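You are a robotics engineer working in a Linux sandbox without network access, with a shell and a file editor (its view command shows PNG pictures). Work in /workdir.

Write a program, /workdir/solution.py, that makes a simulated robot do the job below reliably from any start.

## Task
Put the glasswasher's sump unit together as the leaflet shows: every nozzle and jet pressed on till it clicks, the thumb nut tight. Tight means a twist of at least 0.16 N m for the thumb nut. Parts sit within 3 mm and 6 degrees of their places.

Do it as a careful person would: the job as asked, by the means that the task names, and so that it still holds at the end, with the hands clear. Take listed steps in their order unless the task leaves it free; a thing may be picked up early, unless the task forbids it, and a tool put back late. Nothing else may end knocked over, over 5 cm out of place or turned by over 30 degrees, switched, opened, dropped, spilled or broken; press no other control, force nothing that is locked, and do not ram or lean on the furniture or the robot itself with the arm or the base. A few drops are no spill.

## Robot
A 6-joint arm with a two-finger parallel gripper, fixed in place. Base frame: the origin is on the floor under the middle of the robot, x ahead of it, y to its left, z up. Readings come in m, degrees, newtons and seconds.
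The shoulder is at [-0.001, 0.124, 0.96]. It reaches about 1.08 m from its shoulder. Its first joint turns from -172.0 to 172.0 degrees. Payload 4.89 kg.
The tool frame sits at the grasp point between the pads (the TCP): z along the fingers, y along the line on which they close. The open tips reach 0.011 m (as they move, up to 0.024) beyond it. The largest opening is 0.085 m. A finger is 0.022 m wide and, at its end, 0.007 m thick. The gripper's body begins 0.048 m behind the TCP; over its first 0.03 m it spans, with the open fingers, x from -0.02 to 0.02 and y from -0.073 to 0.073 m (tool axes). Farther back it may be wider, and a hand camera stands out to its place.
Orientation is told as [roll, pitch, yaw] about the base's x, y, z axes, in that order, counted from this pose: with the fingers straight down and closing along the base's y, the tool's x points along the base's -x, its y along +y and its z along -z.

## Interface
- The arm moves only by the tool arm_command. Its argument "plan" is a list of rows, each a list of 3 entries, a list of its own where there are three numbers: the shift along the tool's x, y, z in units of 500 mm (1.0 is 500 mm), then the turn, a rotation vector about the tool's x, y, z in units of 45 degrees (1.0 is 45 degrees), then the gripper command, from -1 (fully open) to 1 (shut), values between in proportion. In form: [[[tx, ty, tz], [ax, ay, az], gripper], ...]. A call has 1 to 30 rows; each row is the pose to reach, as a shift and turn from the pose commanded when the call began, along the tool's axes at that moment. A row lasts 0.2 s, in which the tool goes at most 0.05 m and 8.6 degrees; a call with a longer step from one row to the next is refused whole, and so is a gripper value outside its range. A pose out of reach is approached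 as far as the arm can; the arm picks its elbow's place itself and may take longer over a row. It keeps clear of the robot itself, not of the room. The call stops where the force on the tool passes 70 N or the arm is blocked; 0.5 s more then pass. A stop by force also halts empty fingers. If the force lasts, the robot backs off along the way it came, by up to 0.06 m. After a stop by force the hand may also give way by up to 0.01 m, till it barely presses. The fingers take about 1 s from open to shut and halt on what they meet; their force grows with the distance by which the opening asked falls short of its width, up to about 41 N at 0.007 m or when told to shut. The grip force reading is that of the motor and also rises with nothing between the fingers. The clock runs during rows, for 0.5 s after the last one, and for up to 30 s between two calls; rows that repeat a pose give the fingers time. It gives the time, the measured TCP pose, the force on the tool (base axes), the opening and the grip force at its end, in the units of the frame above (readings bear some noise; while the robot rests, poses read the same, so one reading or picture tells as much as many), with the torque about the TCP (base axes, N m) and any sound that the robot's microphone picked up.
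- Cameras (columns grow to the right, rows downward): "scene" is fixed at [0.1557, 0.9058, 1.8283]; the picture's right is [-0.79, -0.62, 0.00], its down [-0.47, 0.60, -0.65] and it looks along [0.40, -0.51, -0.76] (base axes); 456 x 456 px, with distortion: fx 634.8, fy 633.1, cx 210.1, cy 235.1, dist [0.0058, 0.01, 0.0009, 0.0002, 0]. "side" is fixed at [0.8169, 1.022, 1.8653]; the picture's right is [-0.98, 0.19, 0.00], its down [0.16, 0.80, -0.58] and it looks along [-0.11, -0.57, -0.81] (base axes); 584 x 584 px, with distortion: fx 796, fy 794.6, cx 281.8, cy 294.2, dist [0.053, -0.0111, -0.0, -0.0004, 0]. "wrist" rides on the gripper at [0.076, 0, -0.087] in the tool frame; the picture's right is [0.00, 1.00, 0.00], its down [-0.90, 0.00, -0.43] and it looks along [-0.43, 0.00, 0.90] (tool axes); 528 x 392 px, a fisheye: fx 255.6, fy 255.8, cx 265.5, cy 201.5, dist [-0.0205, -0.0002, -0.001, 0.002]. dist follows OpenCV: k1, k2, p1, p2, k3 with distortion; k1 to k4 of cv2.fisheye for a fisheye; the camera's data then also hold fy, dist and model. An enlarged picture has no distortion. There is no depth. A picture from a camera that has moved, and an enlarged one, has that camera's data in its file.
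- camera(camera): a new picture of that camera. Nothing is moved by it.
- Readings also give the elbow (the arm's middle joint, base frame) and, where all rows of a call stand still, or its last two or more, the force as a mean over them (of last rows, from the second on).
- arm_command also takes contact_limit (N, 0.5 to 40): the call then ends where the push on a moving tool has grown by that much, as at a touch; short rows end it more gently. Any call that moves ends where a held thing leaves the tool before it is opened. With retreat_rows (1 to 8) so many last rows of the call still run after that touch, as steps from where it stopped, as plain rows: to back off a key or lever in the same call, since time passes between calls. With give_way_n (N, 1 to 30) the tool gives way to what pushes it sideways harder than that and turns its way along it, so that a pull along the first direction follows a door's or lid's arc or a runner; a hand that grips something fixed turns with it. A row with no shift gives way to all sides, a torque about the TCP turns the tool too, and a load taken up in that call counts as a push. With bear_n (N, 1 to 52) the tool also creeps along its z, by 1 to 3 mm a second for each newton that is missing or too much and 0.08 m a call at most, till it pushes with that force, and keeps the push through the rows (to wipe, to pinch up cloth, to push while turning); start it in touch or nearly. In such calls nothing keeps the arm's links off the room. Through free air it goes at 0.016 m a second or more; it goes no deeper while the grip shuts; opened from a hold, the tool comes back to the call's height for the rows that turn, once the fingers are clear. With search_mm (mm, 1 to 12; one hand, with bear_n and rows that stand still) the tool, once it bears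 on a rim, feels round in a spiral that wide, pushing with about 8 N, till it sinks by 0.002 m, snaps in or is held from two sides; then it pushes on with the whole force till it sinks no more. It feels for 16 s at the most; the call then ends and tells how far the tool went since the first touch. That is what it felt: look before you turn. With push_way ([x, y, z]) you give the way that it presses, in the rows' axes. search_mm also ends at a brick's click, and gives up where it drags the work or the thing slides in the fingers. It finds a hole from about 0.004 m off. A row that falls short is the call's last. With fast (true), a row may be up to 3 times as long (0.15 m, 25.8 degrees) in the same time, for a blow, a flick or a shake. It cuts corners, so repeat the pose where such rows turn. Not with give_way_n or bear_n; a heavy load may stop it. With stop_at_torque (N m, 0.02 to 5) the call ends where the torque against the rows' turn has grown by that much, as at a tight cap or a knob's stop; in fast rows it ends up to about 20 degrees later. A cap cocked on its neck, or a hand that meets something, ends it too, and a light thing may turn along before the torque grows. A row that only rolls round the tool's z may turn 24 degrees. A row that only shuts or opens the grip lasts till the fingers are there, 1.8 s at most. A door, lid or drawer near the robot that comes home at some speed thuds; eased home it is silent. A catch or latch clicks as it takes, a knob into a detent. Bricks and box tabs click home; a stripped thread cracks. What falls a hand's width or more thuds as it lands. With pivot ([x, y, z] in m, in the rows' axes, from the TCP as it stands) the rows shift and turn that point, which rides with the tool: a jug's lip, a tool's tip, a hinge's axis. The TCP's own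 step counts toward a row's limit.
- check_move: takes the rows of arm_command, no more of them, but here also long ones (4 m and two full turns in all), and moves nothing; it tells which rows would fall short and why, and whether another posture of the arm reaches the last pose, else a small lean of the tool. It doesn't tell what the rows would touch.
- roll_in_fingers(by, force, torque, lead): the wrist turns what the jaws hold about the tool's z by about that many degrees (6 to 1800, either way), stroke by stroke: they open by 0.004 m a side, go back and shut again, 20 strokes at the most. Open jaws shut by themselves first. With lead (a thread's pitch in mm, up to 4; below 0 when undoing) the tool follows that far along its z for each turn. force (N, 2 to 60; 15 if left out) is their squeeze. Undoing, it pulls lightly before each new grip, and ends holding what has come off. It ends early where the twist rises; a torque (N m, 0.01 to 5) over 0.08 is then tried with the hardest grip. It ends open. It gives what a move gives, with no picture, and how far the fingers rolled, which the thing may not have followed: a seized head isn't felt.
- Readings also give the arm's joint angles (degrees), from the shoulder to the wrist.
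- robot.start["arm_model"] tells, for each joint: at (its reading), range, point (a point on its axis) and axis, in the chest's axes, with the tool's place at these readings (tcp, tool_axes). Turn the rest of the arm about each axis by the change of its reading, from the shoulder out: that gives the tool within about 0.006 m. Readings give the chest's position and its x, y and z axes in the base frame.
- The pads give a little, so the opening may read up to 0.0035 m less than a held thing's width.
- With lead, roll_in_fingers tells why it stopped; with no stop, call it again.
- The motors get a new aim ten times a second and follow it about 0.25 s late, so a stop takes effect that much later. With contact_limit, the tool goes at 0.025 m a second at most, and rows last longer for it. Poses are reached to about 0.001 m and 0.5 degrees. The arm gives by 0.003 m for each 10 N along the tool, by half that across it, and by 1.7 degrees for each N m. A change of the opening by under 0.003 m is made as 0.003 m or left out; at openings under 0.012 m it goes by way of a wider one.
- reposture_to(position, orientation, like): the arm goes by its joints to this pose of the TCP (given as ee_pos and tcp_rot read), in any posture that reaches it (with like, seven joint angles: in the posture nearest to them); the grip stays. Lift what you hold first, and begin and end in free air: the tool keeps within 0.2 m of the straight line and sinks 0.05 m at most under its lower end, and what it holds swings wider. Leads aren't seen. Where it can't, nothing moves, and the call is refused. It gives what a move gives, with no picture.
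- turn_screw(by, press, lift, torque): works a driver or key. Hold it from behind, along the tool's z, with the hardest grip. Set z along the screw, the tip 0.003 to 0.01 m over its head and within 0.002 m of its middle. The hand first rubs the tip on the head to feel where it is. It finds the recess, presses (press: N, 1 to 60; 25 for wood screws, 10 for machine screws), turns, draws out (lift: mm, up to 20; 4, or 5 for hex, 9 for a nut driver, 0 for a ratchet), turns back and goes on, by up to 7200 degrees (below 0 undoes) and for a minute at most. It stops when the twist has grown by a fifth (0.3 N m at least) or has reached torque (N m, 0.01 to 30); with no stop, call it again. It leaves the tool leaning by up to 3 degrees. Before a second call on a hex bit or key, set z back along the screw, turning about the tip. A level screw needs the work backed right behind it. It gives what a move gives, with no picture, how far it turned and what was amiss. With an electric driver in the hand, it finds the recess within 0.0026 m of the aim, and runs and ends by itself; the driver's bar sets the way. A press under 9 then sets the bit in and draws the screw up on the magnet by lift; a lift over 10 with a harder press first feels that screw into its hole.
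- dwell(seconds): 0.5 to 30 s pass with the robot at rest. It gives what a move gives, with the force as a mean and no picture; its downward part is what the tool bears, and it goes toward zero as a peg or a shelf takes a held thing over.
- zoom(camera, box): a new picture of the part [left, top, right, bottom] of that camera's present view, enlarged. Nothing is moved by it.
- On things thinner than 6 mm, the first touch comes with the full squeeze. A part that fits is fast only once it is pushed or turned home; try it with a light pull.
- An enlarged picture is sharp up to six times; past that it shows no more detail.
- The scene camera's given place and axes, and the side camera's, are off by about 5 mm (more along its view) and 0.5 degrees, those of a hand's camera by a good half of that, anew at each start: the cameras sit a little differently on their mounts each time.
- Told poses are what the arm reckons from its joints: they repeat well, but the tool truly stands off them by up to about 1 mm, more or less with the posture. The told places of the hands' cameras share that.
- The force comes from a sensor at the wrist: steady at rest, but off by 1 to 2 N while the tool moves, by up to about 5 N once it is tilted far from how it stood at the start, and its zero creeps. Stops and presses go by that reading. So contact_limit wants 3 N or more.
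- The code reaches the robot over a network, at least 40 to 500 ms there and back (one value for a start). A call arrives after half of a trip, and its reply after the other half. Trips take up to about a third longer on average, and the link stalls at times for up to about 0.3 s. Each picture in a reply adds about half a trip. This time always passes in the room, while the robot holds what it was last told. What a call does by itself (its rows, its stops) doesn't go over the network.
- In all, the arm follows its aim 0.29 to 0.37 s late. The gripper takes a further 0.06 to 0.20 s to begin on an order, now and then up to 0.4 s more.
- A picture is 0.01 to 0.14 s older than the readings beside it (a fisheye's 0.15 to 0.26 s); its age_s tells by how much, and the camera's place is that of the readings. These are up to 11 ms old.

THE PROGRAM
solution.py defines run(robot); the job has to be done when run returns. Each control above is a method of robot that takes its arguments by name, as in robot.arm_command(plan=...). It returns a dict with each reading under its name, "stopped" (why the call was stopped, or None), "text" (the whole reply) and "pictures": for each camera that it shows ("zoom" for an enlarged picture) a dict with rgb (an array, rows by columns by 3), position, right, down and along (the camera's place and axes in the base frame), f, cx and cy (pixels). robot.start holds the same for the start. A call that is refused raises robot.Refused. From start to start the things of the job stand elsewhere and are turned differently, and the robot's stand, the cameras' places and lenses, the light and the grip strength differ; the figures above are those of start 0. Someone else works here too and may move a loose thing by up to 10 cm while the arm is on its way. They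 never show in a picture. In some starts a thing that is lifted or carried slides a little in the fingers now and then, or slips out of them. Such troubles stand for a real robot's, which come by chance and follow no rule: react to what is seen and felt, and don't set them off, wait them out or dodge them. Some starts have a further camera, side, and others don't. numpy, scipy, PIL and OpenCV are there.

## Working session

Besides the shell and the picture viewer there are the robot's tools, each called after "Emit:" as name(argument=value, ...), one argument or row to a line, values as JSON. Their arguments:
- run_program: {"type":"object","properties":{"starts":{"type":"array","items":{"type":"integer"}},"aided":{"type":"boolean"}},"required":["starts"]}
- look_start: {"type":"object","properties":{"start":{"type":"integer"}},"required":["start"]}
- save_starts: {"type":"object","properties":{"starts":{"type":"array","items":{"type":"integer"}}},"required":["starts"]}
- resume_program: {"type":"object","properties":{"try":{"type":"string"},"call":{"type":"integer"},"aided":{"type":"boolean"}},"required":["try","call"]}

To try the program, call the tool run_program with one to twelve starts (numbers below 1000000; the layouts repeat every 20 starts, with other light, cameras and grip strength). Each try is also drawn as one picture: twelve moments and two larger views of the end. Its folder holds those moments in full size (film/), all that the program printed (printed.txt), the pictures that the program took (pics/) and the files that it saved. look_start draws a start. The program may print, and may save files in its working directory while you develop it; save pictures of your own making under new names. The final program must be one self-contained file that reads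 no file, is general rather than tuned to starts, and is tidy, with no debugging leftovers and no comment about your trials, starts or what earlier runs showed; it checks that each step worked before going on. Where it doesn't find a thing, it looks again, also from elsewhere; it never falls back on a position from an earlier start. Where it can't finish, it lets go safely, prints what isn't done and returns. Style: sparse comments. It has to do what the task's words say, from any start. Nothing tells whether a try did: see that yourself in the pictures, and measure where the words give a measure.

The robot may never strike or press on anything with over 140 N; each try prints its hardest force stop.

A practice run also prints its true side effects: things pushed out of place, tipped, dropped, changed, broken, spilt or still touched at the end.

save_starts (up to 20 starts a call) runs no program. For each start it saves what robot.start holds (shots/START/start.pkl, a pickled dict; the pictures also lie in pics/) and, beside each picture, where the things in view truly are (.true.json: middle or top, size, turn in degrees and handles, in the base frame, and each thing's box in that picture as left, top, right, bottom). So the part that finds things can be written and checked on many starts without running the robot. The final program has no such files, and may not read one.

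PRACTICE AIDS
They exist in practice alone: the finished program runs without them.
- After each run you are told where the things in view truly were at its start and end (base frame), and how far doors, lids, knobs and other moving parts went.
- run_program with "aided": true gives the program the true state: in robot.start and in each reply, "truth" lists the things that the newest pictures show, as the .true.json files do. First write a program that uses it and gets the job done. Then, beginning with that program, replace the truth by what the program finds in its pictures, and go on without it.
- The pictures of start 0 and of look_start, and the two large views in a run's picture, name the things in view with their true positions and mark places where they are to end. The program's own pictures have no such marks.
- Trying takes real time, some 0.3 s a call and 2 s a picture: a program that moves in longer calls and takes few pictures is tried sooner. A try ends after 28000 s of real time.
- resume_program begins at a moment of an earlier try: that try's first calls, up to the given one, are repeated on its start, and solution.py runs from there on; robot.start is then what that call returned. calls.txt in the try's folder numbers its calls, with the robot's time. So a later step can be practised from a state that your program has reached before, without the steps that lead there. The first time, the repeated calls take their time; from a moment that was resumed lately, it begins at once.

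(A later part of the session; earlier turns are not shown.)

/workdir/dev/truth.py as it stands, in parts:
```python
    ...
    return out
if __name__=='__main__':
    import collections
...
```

View /workdir/dev/side1.png

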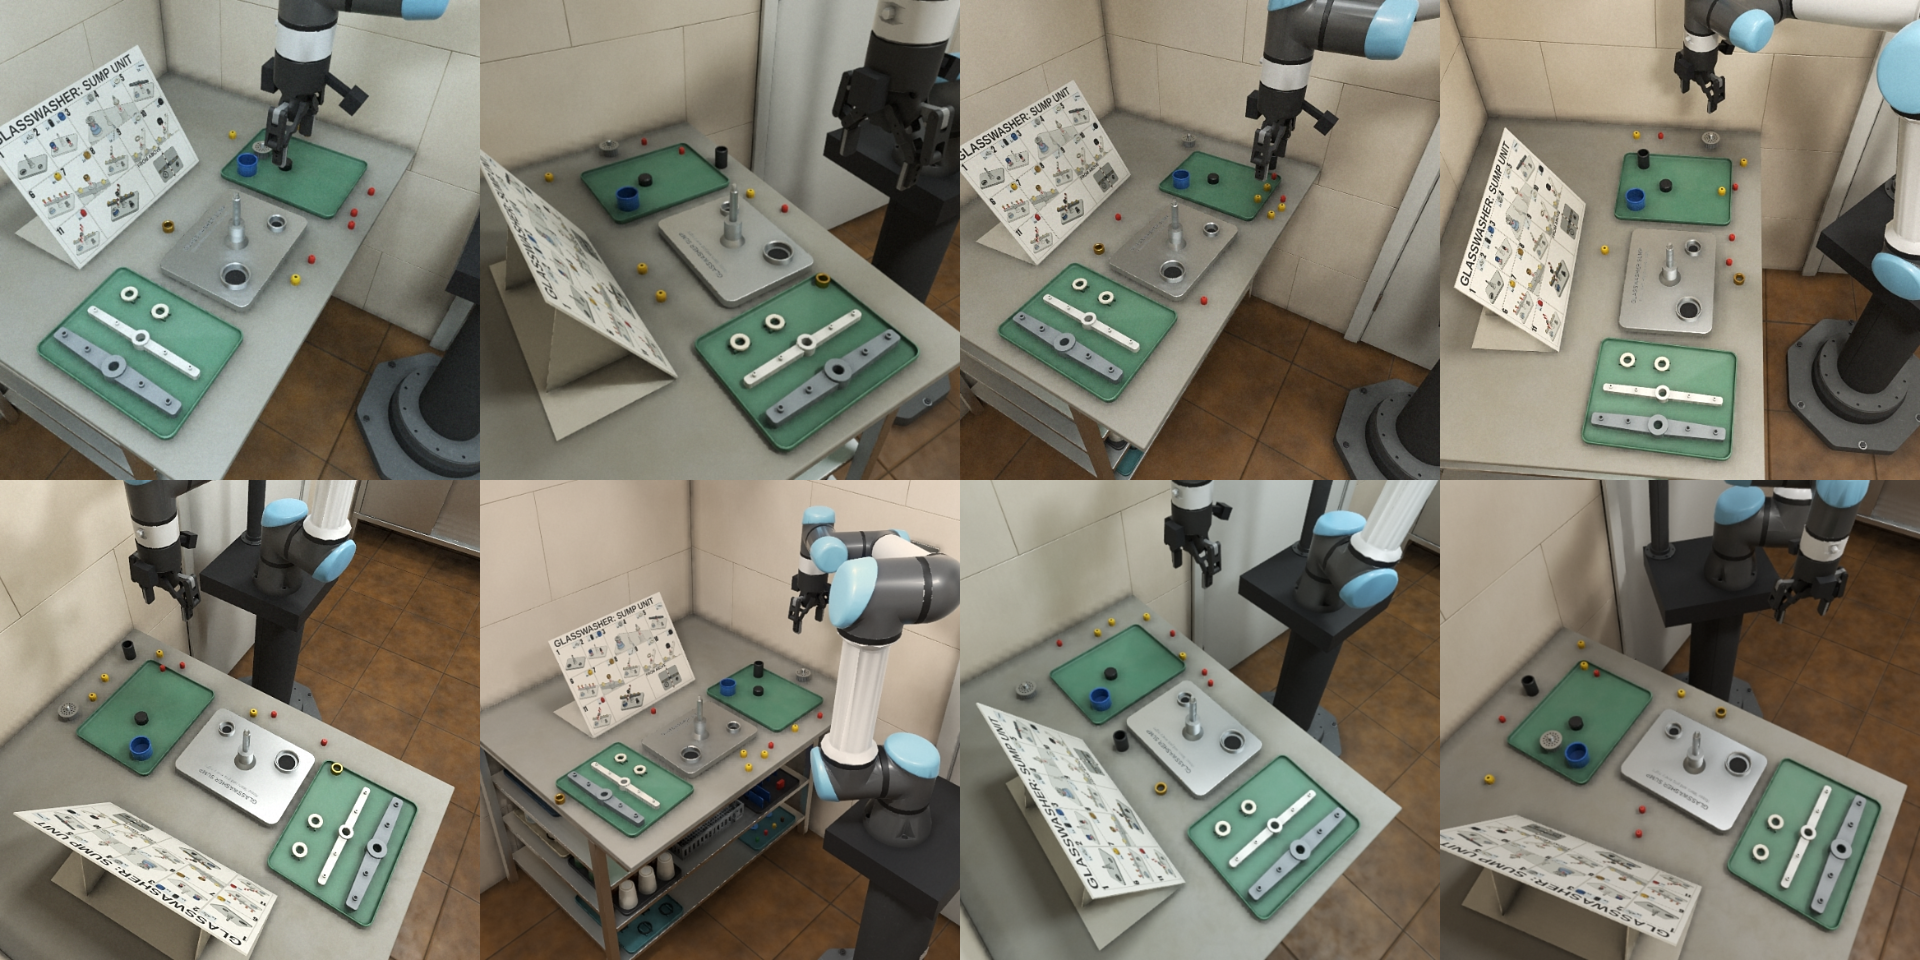

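```bash
cd /workdir; cat > dev/base.py <<'E'
import numpy as np, cv2, pickle
from scipy.spatial.transform import Rotation as Rot
R0=np.diag([-1.,1.,-1.])
def rot(rpy): return Rot.from_euler('xyz',rpy,degrees=True).as_matrix()@R0
def grip(w): return float(np.clip(1-2*w/0.085,-1,1))
class A:
    def __init__(s,robot):
        s.r=robot; s.last=robot.start; s.sync(); s.g=-1.0; s.n=0
    def sync(s):
        s.p=np.array(s.last['ee_pos']); s.R=rot(s.last['tcp_rot'])
    def rows(s,p,R,step=0.045,ang=8):
        d=s.R.T@(np.array(p)-s.p); rv=Rot.from_matrix(s.R.T@R).as_rotvec(degrees=True)
        n=max(1,int(np.ceil(max(np.linalg.norm(d)/step,np.linalg.norm(rv)/ang))))
        return [[list(d*k/n/0.5),list(rv*k/n/45),s.g] for k in range(1,n+1)]
    def go(s,p,R=None,step=0.045,hold=0,**kw):
        R=s.R if R is None else R
        rows=s.rows(p,R,step); rows+=[rows[-1]]*hold
        s.last=s.r.arm_command(plan=rows,**kw)
        s.p=np.array(p,float); s.R=R
        if s.last['stopped']: s.sync()
        return s.last
    def jaw(s,w):
        s.g=grip(w); s.last=s.r.arm_command(plan=[[[0,0,0],[0,0,0],s.g]]); return s.last
    def save(s,name,pic):
        pickle.dump(dict(pic,ee=s.last['ee_pos'],rpy=s.last['tcp_rot'],w=s.last['gripper_width']),open(name+'.pkl','wb'))
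E
cat dev/base.py > solution.py; cat >> solution.py <<'E'
def run(robot):
    a=A(robot)
    r=robot.zoom(camera='scene',box=[0,50,220,270]); print(r['text'], {k:(v if k!='rgb' else v.shape) for k,v in r['pictures']['zoom'].items()})
    r=a.go([0.72,0.24,1.05],rot([0,-25,0])); print(r['text'], r['pictures'].keys(), r.keys())
    r=robot.camera(camera='wrist'); print(r['text'])
    for box in ([130,80,400,330],[130,100,270,220],[260,100,400,220],[130,200,270,320],[260,200,400,320]):
        r=robot.zoom(camera='wrist',box=box); print(r['text'], {k:(v if k!='rgb' else v.shape) for k,v in r['pictures']['zoom'].items()})
E
```

```text
(no output)
```

Emit:
run_program(
  starts=[0],
)

```text
start 0: the program ran to its end; ended at 4 s after 8 calls; force stops 0; side effects: none; picture: runs/002_start0/film.png
truly, at the start (base frame, m): sump plate middle [0.666, 0.241, 0.799], turned -90.0 degrees; fine filter middle [0.775, 0.006, 0.744], turned -90.0 degrees; scrap strainer middle [0.824, 0.201, 0.74], turned -10.0 degrees; overflow pipe middle [0.533, -0.24, 0.745], turned -111.0 degrees; bearing ring middle [0.766, 0.461, 0.736], turned -89.0 degrees; wash arm middle [0.679, 0.593, 0.739], turned -179.0 degrees; spacer bush middle [0.507, 0.227, 0.728], turned 177.0 degrees; rinse arm middle [0.68, 0.525, 0.737], turned -179.0 degrees; bearing ring middle [0.691, 0.459, 0.736], turned -89.0 degrees; wash nozzle middle [0.792, -0.225, 0.728], turned -5.0 degrees; wash nozzle middle [0.489, -0.072, 0.728], turned 21.0 degrees; wash nozzle middle [0.497, 0.13, 0.728], turned 137.0 degrees; wash nozzle middle [0.927, -0.076, 0.728], turned 100.0 degrees; rinse jet middle [0.502, -0.004, 0.728], turned 46.0 degrees; rinse jet middle [0.548, -0.029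, 0.734], turned 91.0 degrees; rinse jet middle [0.648, -0.225, 0.728], turned 67.0 degrees
truly, at the end (base frame, m): sump plate middle [0.666, 0.241, 0.799], turned -90.0 degrees; fine filter middle [0.775, 0.006, 0.744], turned -90.0 degrees; scrap strainer middle [0.824, 0.201, 0.74], turned -10.0 degrees; overflow pipe middle [0.533, -0.24, 0.745], turned -111.0 degrees; bearing ring middle [0.766, 0.461, 0.736], turned -89.0 degrees; wash arm middle [0.679, 0.593, 0.739], turned -179.0 degrees; spacer bush middle [0.507, 0.227, 0.728], turned 177.0 degrees; rinse arm middle [0.68, 0.525, 0.737], turned -179.0 degrees; bearing ring middle [0.691, 0.459, 0.736], turned -89.0 degrees; wash nozzle middle [0.792, -0.225, 0.728], turned -5.0 degrees; wash nozzle middle [0.489, -0.072, 0.728], turned 21.0 degrees; wash nozzle middle [0.497, 0.13, 0.728], turned 137.0 degrees; wash nozzle middle [0.927, -0.076, 0.728], turned 100.0 degrees; rinse jet middle [0.502, -0.004, 0.728], turned 46.0 degrees; rinse jet middle [0.548, -0.029, 0.734], turned 91.0 degrees; rinse jet middle [0.648, -0.225, 0.728], turned 67.0 degrees
 an f, cx and cy of its own {'position': array([0.1557, 0.9058, 1.8283]), 'right': array([-0.788 , -0.6156,  0.    ]), 'down': array([-0.4691,  0.6004, -0.6477]), 'along': array([ 0.3987, -0.5104, -0.7619]), 'f': 1312.0, 'cx': 434.7, 'cy': 383.6, 'age_s': 0.135, 'rgb': (456, 456, 3)}
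time_s: 2.5
ee_pos: [0.7201, 0.2393, 1.0496]
tcp_rot: [-0.1, -24.7, 0.1]
contact_force: [-1.0, -0.4, 0.7]
moment: [0.02, -0.09, 0.04]
gripper_width: 0.0853
grip_force: 0.0
joint angles: [10.5, 18.4, 0.0, 91.8, 134.5, 94.4, 9.5]
elbow: [0.191, 0.0311, 1.363]
joints allow a turn about the tool's z of: [160.0, -180.0]
chest position: [0.0001, 0.0, 0.9598]
chest axes: [[1.0, -0.0001, 0.0], [0.0001, 1.0, 0.0], [0.0, 0.0, 1.0]] dict_keys([]) dict_keys(['stopped', 'text', 'time_s', 'ee_pos', 'tcp_rot', 'contact_force', 'moment', 'gripper_width', 'grip_force', 'joint angles', 'elbow', "joints allow a turn about the tool's z of", 'chest position', 'chest axes', 'pictures'])
taken
1.57 times; it has an f, cx and cy of its own {'position': array([0.6146, 0.2395, 1.0973]), 'right': array([-9.e-04,  1.e+00, -6.e-04]), 'down': array([0.6384, 0.0011, 0.7697]), 'along': array([ 7.697e-01,  2.000e-04, -6.384e-01]), 'f': 401.3, 'cx': 265.1, 'cy': 255.5, 'age_s': 0.229, 'rgb': (528, 528, 3)}
3.17 times; it has an f, cx and cy of its own {'position': array([0.6146, 0.2394, 1.0972]), 'right': array([-1.e-03,  1.e+00, -6.e-04]), 'down': array([0.6383, 0.0011, 0.7698]), 'along': array([ 7.698e-01,  3.000e-04, -6.383e-01]), 'f': 811.5, 'cx': 512.6, 'cy': 423.1, 'age_s': 0.22, 'rgb': (528, 528, 3)}
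3.18 times; it has an f, cx and cy of its own {'position': array([0.6146, 0.2394, 1.0973]), 'right': array([-9.e-04,  1.e+00, -5.e-04]), 'down': array([0.6382, 0.0011, 0.7699]), 'along': array([ 7.699e-01,  4.000e-04, -6.382e-01]), 'f': 813.5, 'cx': 18.5, 'cy': 423.1, 'age_s': 0.231, 'rgb': (528, 528, 3)}
3.09 times; it has an f, cx and cy of its own {'position': array([0.6146, 0.2394, 1.0973]), 'right': array([-9.e-04,  1.e+00, -5.e-04]), 'down': array([0.6382, 0.001 , 0.7699]), 'along': array([ 7.699e-01,  4.000e-04, -6.382e-01]), 'f': 790.0, 'cx': 512.6, 'cy': 42.4, 'age_s': 0.241, 'rgb': (528, 528, 3)}
3.10 times; it has an f, cx and cy of its own {'position': array([0.6146, 0.2394, 1.0973]), 'right': array([-1.e-03,  1.e+00, -5.e-04]), 'down': array([0.6382, 0.0011, 0.7699]), 'along': array([ 7.699e-01,  4.000e-04, -6.382e-01]), 'f': 792.5, 'cx': 18.4, 'cy': 42.1, 'age_s': 0.229, 'rgb': (528, 528, 3)}
```

```bash
cd /workdir; ls -R runs; cat runs/002_start0/calls.txt; python3 -c "
import cv2,glob,numpy as np
f=sorted(glob.glob('runs/002_start0/pics/*zoom*.png'));print(f)
im=[cv2.resize(cv2.imread(x),(640,640),interpolation=cv2.INTER_CUBIC) for x in f]
im=[im[0]]+[i[::-1,::-1] for i in im[1:]]
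cv2.imwrite('dev/a.png',np.vstack([np.hstack(im[:3]),np.hstack(im[3:])]))"
```

```text
runs:
002_start0

runs/002_start0:
calls.txt
film
film.png
pics
printed.txt
solution.py

runs/002_start0/film:
00_0s.png
01_0s.png
02_0s.png
03_0s.png
04_0s.png
05_0s.png
06_4s.png
07_4s.png
08_4s.png
09_4s.png
10_4s.png
11_4s.png

runs/002_start0/pics:
000_scene.json
000_scene.png
000_side.json
000_side.png
000_wrist.json
000_wrist.png
001_zoom.json
001_zoom.png
003_wrist.json
003_wrist.png
004_zoom.json
004_zoom.png
005_zoom.json
005_zoom.png
006_zoom.json
006_zoom.png
007_zoom.json
007_zoom.png
008_zoom.json
008_zoom.png
1 0.1 s zoom
2 2.5 s arm_command
3 2.6 s camera
4 2.8 s zoom
5 2.9 s zoom
6 3.1 s zoom
7 3.4 s zoom
8 3.6 s zoom
['runs/002_start0/pics/001_zoom.png', 'runs/002_start0/pics/004_zoom.png', 'runs/002_start0/pics/005_zoom.png', 'runs/002_start0/pics/006_zoom.png', 'runs/002_start0/pics/007_zoom.png', 'runs/002_start0/pics/008_zoom.png']
```

View /workdir/dev/a.png

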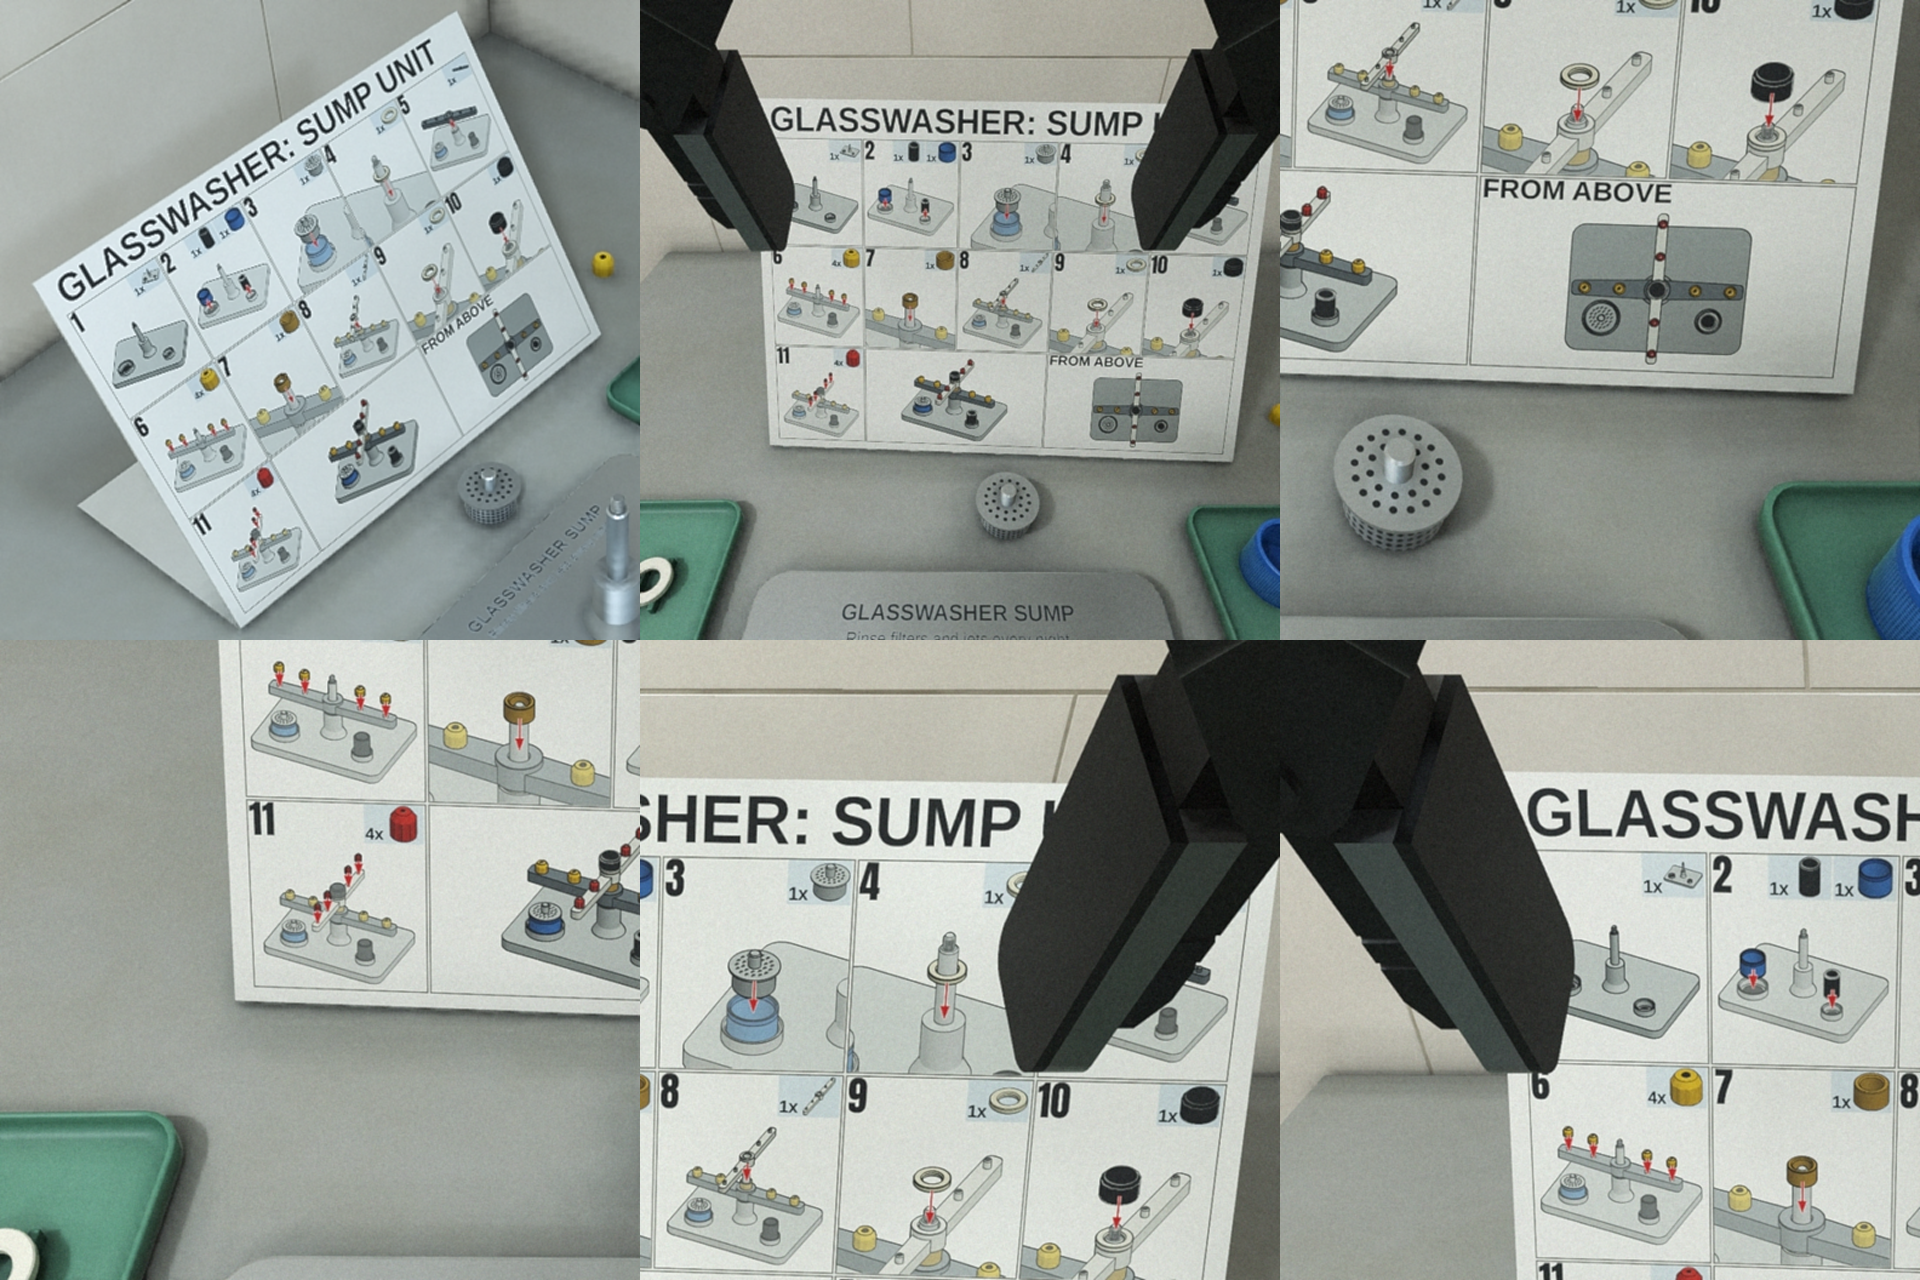

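```bash
cd /workdir; cat >> dev/base.py <<'E'
CAMP=np.array([0.076,0,-0.087]); CAMR=np.array([[0,1,0],[-0.902,0,-0.431],[-0.431,0,0.902]])
def fish(v,cam):
    th=np.arctan2(np.hypot(v[0],v[1]),v[2]); k=cam['dist']
    td=th*(1+k[0]*th**2+k[1]*th**4+k[2]*th**6+k[3]*th**8); r=max(np.hypot(v[0],v[1]),1e-9)
    return np.array([cam['cx']+cam['f']*td*v[0]/r,cam['cy']+cam['fy']*td*v[1]/r])
def zoomat(a,pt,rad,name=None):
    cam=a.r.start['pictures']['wrist']
    R=rot(a.last['tcp_rot']); v=CAMR@(R.T@(np.array(pt)-a.last['ee_pos'])-CAMP)
    c=fish(v,cam); h=max(44,cam['f']*rad/np.linalg.norm(v))
    box=[int(max(0,c[0]-h)),int(max(0,c[1]-h)),int(min(528,c[0]+h)),int(min(392,c[1]+h))]
    pic=a.r.zoom(camera='wrist',box=box)['pictures']['zoom']
    if name: a.save(name,pic)
    return pic
def camview(a,pt,dist,R):
    # tool pose which puts pt on the camera's axis
    return np.array(pt)-R@(CAMP+CAMR[2]*dist)
E
cat dev/base.py > solution.py; cat >> solution.py <<'E'
def run(robot):
    a=A(robot)
    R=rot([0,0,0])
    def v(name,pt,rad,z,dx=0.0,R=R,dy=0):
        a.go([a.p[0],a.p[1],max(a.p[2],0.93)])
        a.go([pt[0]+dx,pt[1]+dy,0.93],R)
        r=a.go([pt[0]+dx,pt[1]+dy,z],R,hold=2); print(name,a.p,r['ee_pos'],r['tcp_rot'],r['contact_force'],r['stopped'])
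        zoomat(a,pt,rad,name)
    v('spindle',[0.666,0.241,0.82],0.08,0.86,-0.12)
    zoomat(a,[0.666,0.241,0.86],0.02,'spindletop')
    v('spindle2',[0.666,0.241,0.87],0.02,0.91,0)
    zoomat(a,[0.666,0.241,0.74],0.17,'plate')
    v('sock1',[0.62,0.325,0.75],0.04,0.80,-0.03)
    v('sock2',[0.62,0.16,0.75],0.04,0.80,-0.03)
    v('ring',[0.766,0.461,0.736],0.025,0.775,-0.04)
    v('washhub',[0.679,0.593,0.739],0.03,0.785,-0.04)
    v('wash',[0.679,0.593,0.739],0.14,0.80,0,rot([0,0,90]),-0.08)
    zoomat(a,[0.679,0.593,0.739],0.03,'washhub2')
    zoomat(a,[0.68,0.525,0.737],0.025,'rinsehub2')
    zoomat(a,[0.735,0.593,0.739],0.02,'washpeg')
    zoomat(a,[0.735,0.525,0.737],0.02,'rinsepeg')
    v('bush',[0.507,0.227,0.728],0.02,0.765,-0.04)
    v('nozzle',[0.497,0.13,0.728],0.02,0.765,-0.04)
    v('jet',[0.502,-0.004,0.728],0.02,0.765,-0.04)
    v('filter',[0.775,0.006,0.744],0.04,0.79,-0.04)
    v('nut',[0.70,-0.06,0.734],0.04,0.78,-0.04)
    v('pipe',[0.533,-0.24,0.745],0.035,0.80,-0.04)
    v('strainer',[0.824,0.201,0.74],0.04,0.80,-0.03,rot([0,0,60]),-0.04)
E
```

```text
(no output)
```

Emit:
run_program(
  starts=[0],
)

```text
start 0: the program ran to its end; ended at 77 s after 62 calls; force stops 0; side effects: none; picture: runs/003_start0/film.png
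truly, at the start (base frame, m): sump plate middle [0.666, 0.241, 0.799], turned -90.0 degrees; fine filter middle [0.775, 0.006, 0.744], turned -90.0 degrees; scrap strainer middle [0.824, 0.201, 0.74], turned -10.0 degrees; overflow pipe middle [0.533, -0.24, 0.745], turned -111.0 degrees; bearing ring middle [0.766, 0.461, 0.736], turned -89.0 degrees; wash arm middle [0.679, 0.593, 0.739], turned -179.0 degrees; spacer bush middle [0.507, 0.227, 0.728], turned 177.0 degrees; rinse arm middle [0.68, 0.525, 0.737], turned -179.0 degrees; bearing ring middle [0.691, 0.459, 0.736], turned -89.0 degrees; wash nozzle middle [0.792, -0.225, 0.728], turned -5.0 degrees; wash nozzle middle [0.489, -0.072, 0.728], turned 21.0 degrees; wash nozzle middle [0.497, 0.13, 0.728], turned 137.0 degrees; wash nozzle middle [0.927, -0.076, 0.728], turned 100.0 degrees; rinse jet middle [0.502, -0.004, 0.728], turned 46.0 degrees; rinse jet middle [0.548, -0.029, 0.734], turned 91.0 degrees; rinse jet middle [0.648, -0.225, 0.728], turned 67.0 degrees
truly, at the end (base frame, m): sump plate middle [0.666, 0.241, 0.799], turned -90.0 degrees; fine filter middle [0.775, 0.006, 0.744], turned -90.0 degrees; scrap strainer middle [0.824, 0.201, 0.74], turned -10.0 degrees; overflow pipe middle [0.533, -0.24, 0.745], turned -111.0 degrees; bearing ring middle [0.766, 0.461, 0.736], turned -89.0 degrees; wash arm middle [0.679, 0.593, 0.739], turned -179.0 degrees; spacer bush middle [0.507, 0.227, 0.728], turned 177.0 degrees; rinse arm middle [0.68, 0.525, 0.737], turned -179.0 degrees; bearing ring middle [0.691, 0.459, 0.736], turned -89.0 degrees; wash nozzle middle [0.792, -0.225, 0.728], turned -5.0 degrees; wash nozzle middle [0.489, -0.072, 0.728], turned 21.0 degrees; wash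 nozzle middle [0.497, 0.13, 0.728], turned 137.0 degrees; wash nozzle middle [0.927, -0.076, 0.728], turned 100.0 degrees; rinse jet middle [0.502, -0.004, 0.728], turned 46.0 degrees; rinse jet middle [0.548, -0.029, 0.734], turned 91.0 degrees; rinse jet middle [0.648, -0.225, 0.728], turned 67.0 degrees
spindle [0.546 0.241 0.86 ] [0.5463, 0.2407, 0.8602] [0.1, -0.1, 0.0] [-0.1, 0.0, 0.6] None
spindle2 [0.666 0.241 0.91 ] [0.6661, 0.2405, 0.9098] [0.1, -0.1, 0.0] [0.0, 0.0, 0.3] None
sock1 [0.59  0.325 0.8  ] [0.5894, 0.3241, 0.7999] [0.1, -0.1, 0.0] [0.2, -0.7, 0.0] None
sock2 [0.59 0.16 0.8 ] [0.5891, 0.1594, 0.8001] [0.0, -0.1, 0.0] [0.0, 0.3, 0.2] None
ring [0.726 0.461 0.775] [0.7261, 0.4612, 0.7752] [0.1, -0.1, 0.0] [-0.6, -0.4, 0.6] None
washhub [0.639 0.593 0.785] [0.639, 0.5931, 0.785] [0.1, -0.1, 0.0] [0.1, 0.0, 0.7] None
wash [0.679 0.513 0.8  ] [0.6792, 0.5127, 0.7999] [0.0, -0.1, 89.9] [-0.2, -0.1, -0.2] None
bush [0.467 0.227 0.765] [0.4667, 0.2271, 0.7652] [0.0, 0.1, 0.0] [0.1, -0.1, 0.6] None
nozzle [0.457 0.13  0.765] [0.4569, 0.1297, 0.7654] [0.0, 0.1, 0.0] [-0.6, -1.0, -0.1] None
jet [ 0.462 -0.004  0.765] [0.4616, -0.0044, 0.7651] [0.0, 0.1, 0.0] [-0.2, -0.6, 0.5] None
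filter [0.735 0.006 0.79 ] [0.7351, 0.0052, 0.7902] [0.0, 0.1, 0.0] [-0.7, -0.2, 0.1] None
nut [ 0.66 -0.06  0.78] [0.6598, -0.0602, 0.7802] [0.0, 0.1, 0.0] [-0.7, -0.1, -0.2] None
pipe [ 0.5246 -0.1991  0.8697] [0.5246, -0.1991, 0.8697] [0.4, -0.3, 0.1] [0.0, -0.3, 0.1] stopped in row 4: the arm was blocked; the commanded pose is now the measured one
strainer [0.794 0.161 0.8  ] [0.7935, 0.1609, 0.7998] [0.2, -0.1, 60.1] [-0.2, -0.8, 0.5] None
```

View /workdir/runs/003_start0/film.png

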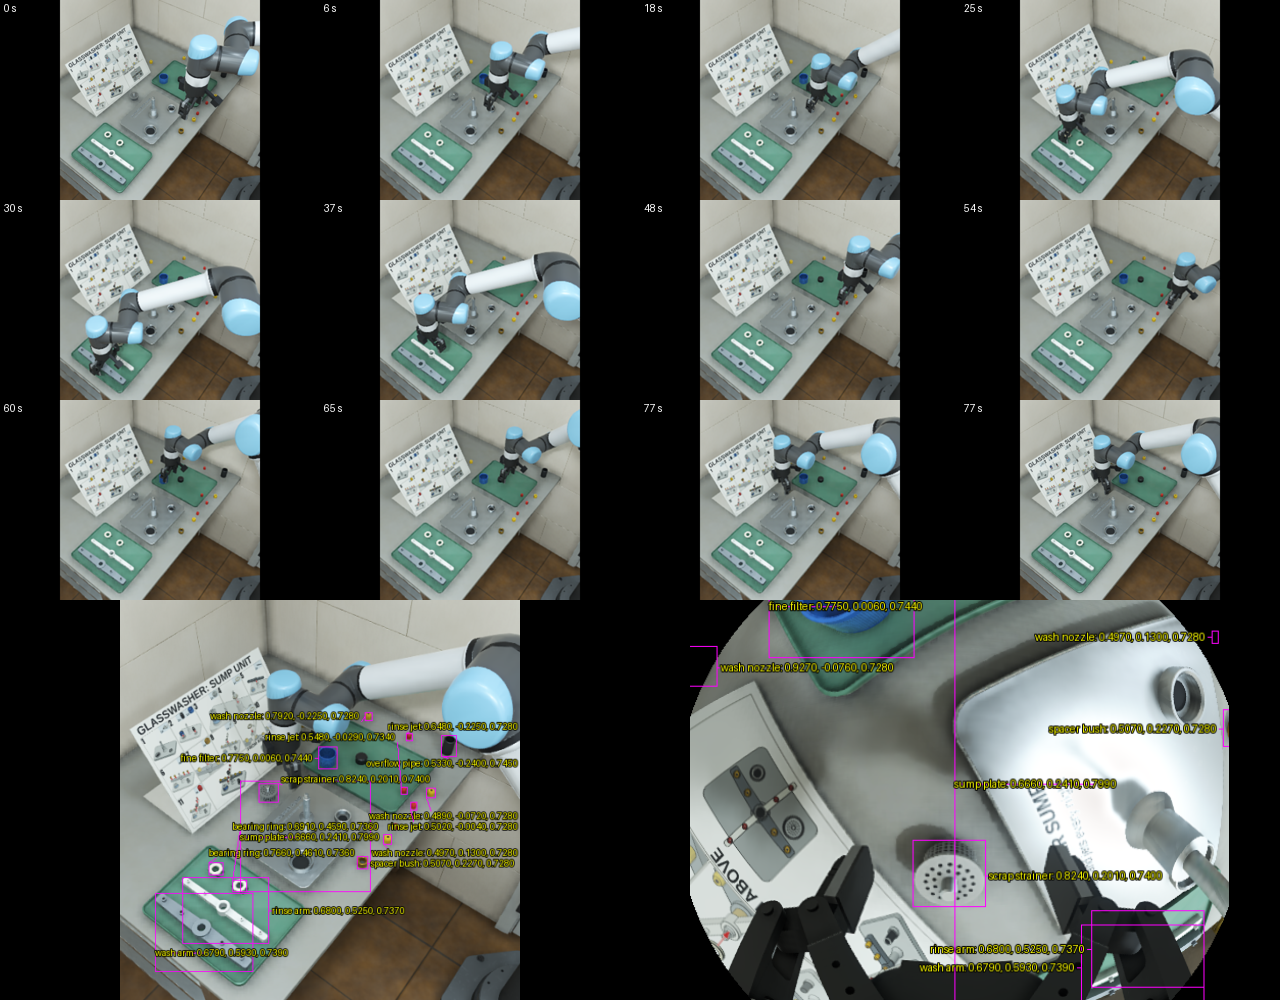

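```bash
cd /workdir; cat > dev/sheet.py <<'E'
import cv2,pickle,sys,numpy as np
def sheet(ims,out,cols=3,size=640,names=None):
    T=[]
    for i,im in enumerate(ims):
        h,w=im.shape[:2]; s=size/max(h,w)
        t=np.zeros((size,size,3),np.uint8); r=cv2.resize(im,(int(w*s),int(h*s)),interpolation=cv2.INTER_CUBIC if s>1 else cv2.INTER_AREA); t[:r.shape[0],:r.shape[1]]=r
        if names: cv2.putText(t,names[i],(5,18),0,0.55,(255,255,0),1,cv2.LINE_AA)
        T.append(t)
    while len(T)%cols: T.append(T[0]*0)
    cv2.imwrite(out,np.vstack([np.hstack(T[i:i+cols]) for i in range(0,len(T),cols)])[...,::-1])
if __name__=='__main__':
    d=sys.argv[1]; names=sys.argv[3:]
    sheet([pickle.load(open(f'{d}/{n}.pkl','rb'))['rgb'][::-1,::-1].copy() for n in names],sys.argv[2],names=names,cols=3 if len(names)<=6 else 4,size=528 if len(names)<=6 else 480)
E
ls runs/003_start0; cat runs/003_start0/calls.txt | tail -15; python3 dev/sheet.py runs/003_start0 dev/a.png spindle spindletop spindle2 plate sock1 sock2 ring washhub wash washhub2 rinsehub2 washpeg;  python3 dev/sheet.py runs/003_start0 dev/b.png rinsepeg bush nozzle jet filter nut pipe strainer
```

```text
bush.pkl
calls.txt
film
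film.png
filter.pkl
jet.pkl
nozzle.pkl
nut.pkl
pics
pipe.pkl
plate.pkl
printed.txt
ring.pkl
rinsehub2.pkl
rinsepeg.pkl
sock1.pkl
sock2.pkl
solution.py
spindle.pkl
spindle2.pkl
spindletop.pkl
strainer.pkl
wash.pkl
washhub.pkl
washhub2.pkl
washpeg.pkl
48 58.5 s arm_command
49 60.4 s arm_command
50 60.5 s zoom
51 62.1 s arm_command
52 63.5 s arm_command
53 65.4 s arm_command
54 65.5 s zoom
55 67.2 s arm_command
56 69.7 s arm_command
57 71.1 s arm_command
58 71.2 s zoom
59 72.3 s arm_command
60 75.4 s arm_command
61 77.1 s arm_command
62 77.3 s zoom
```

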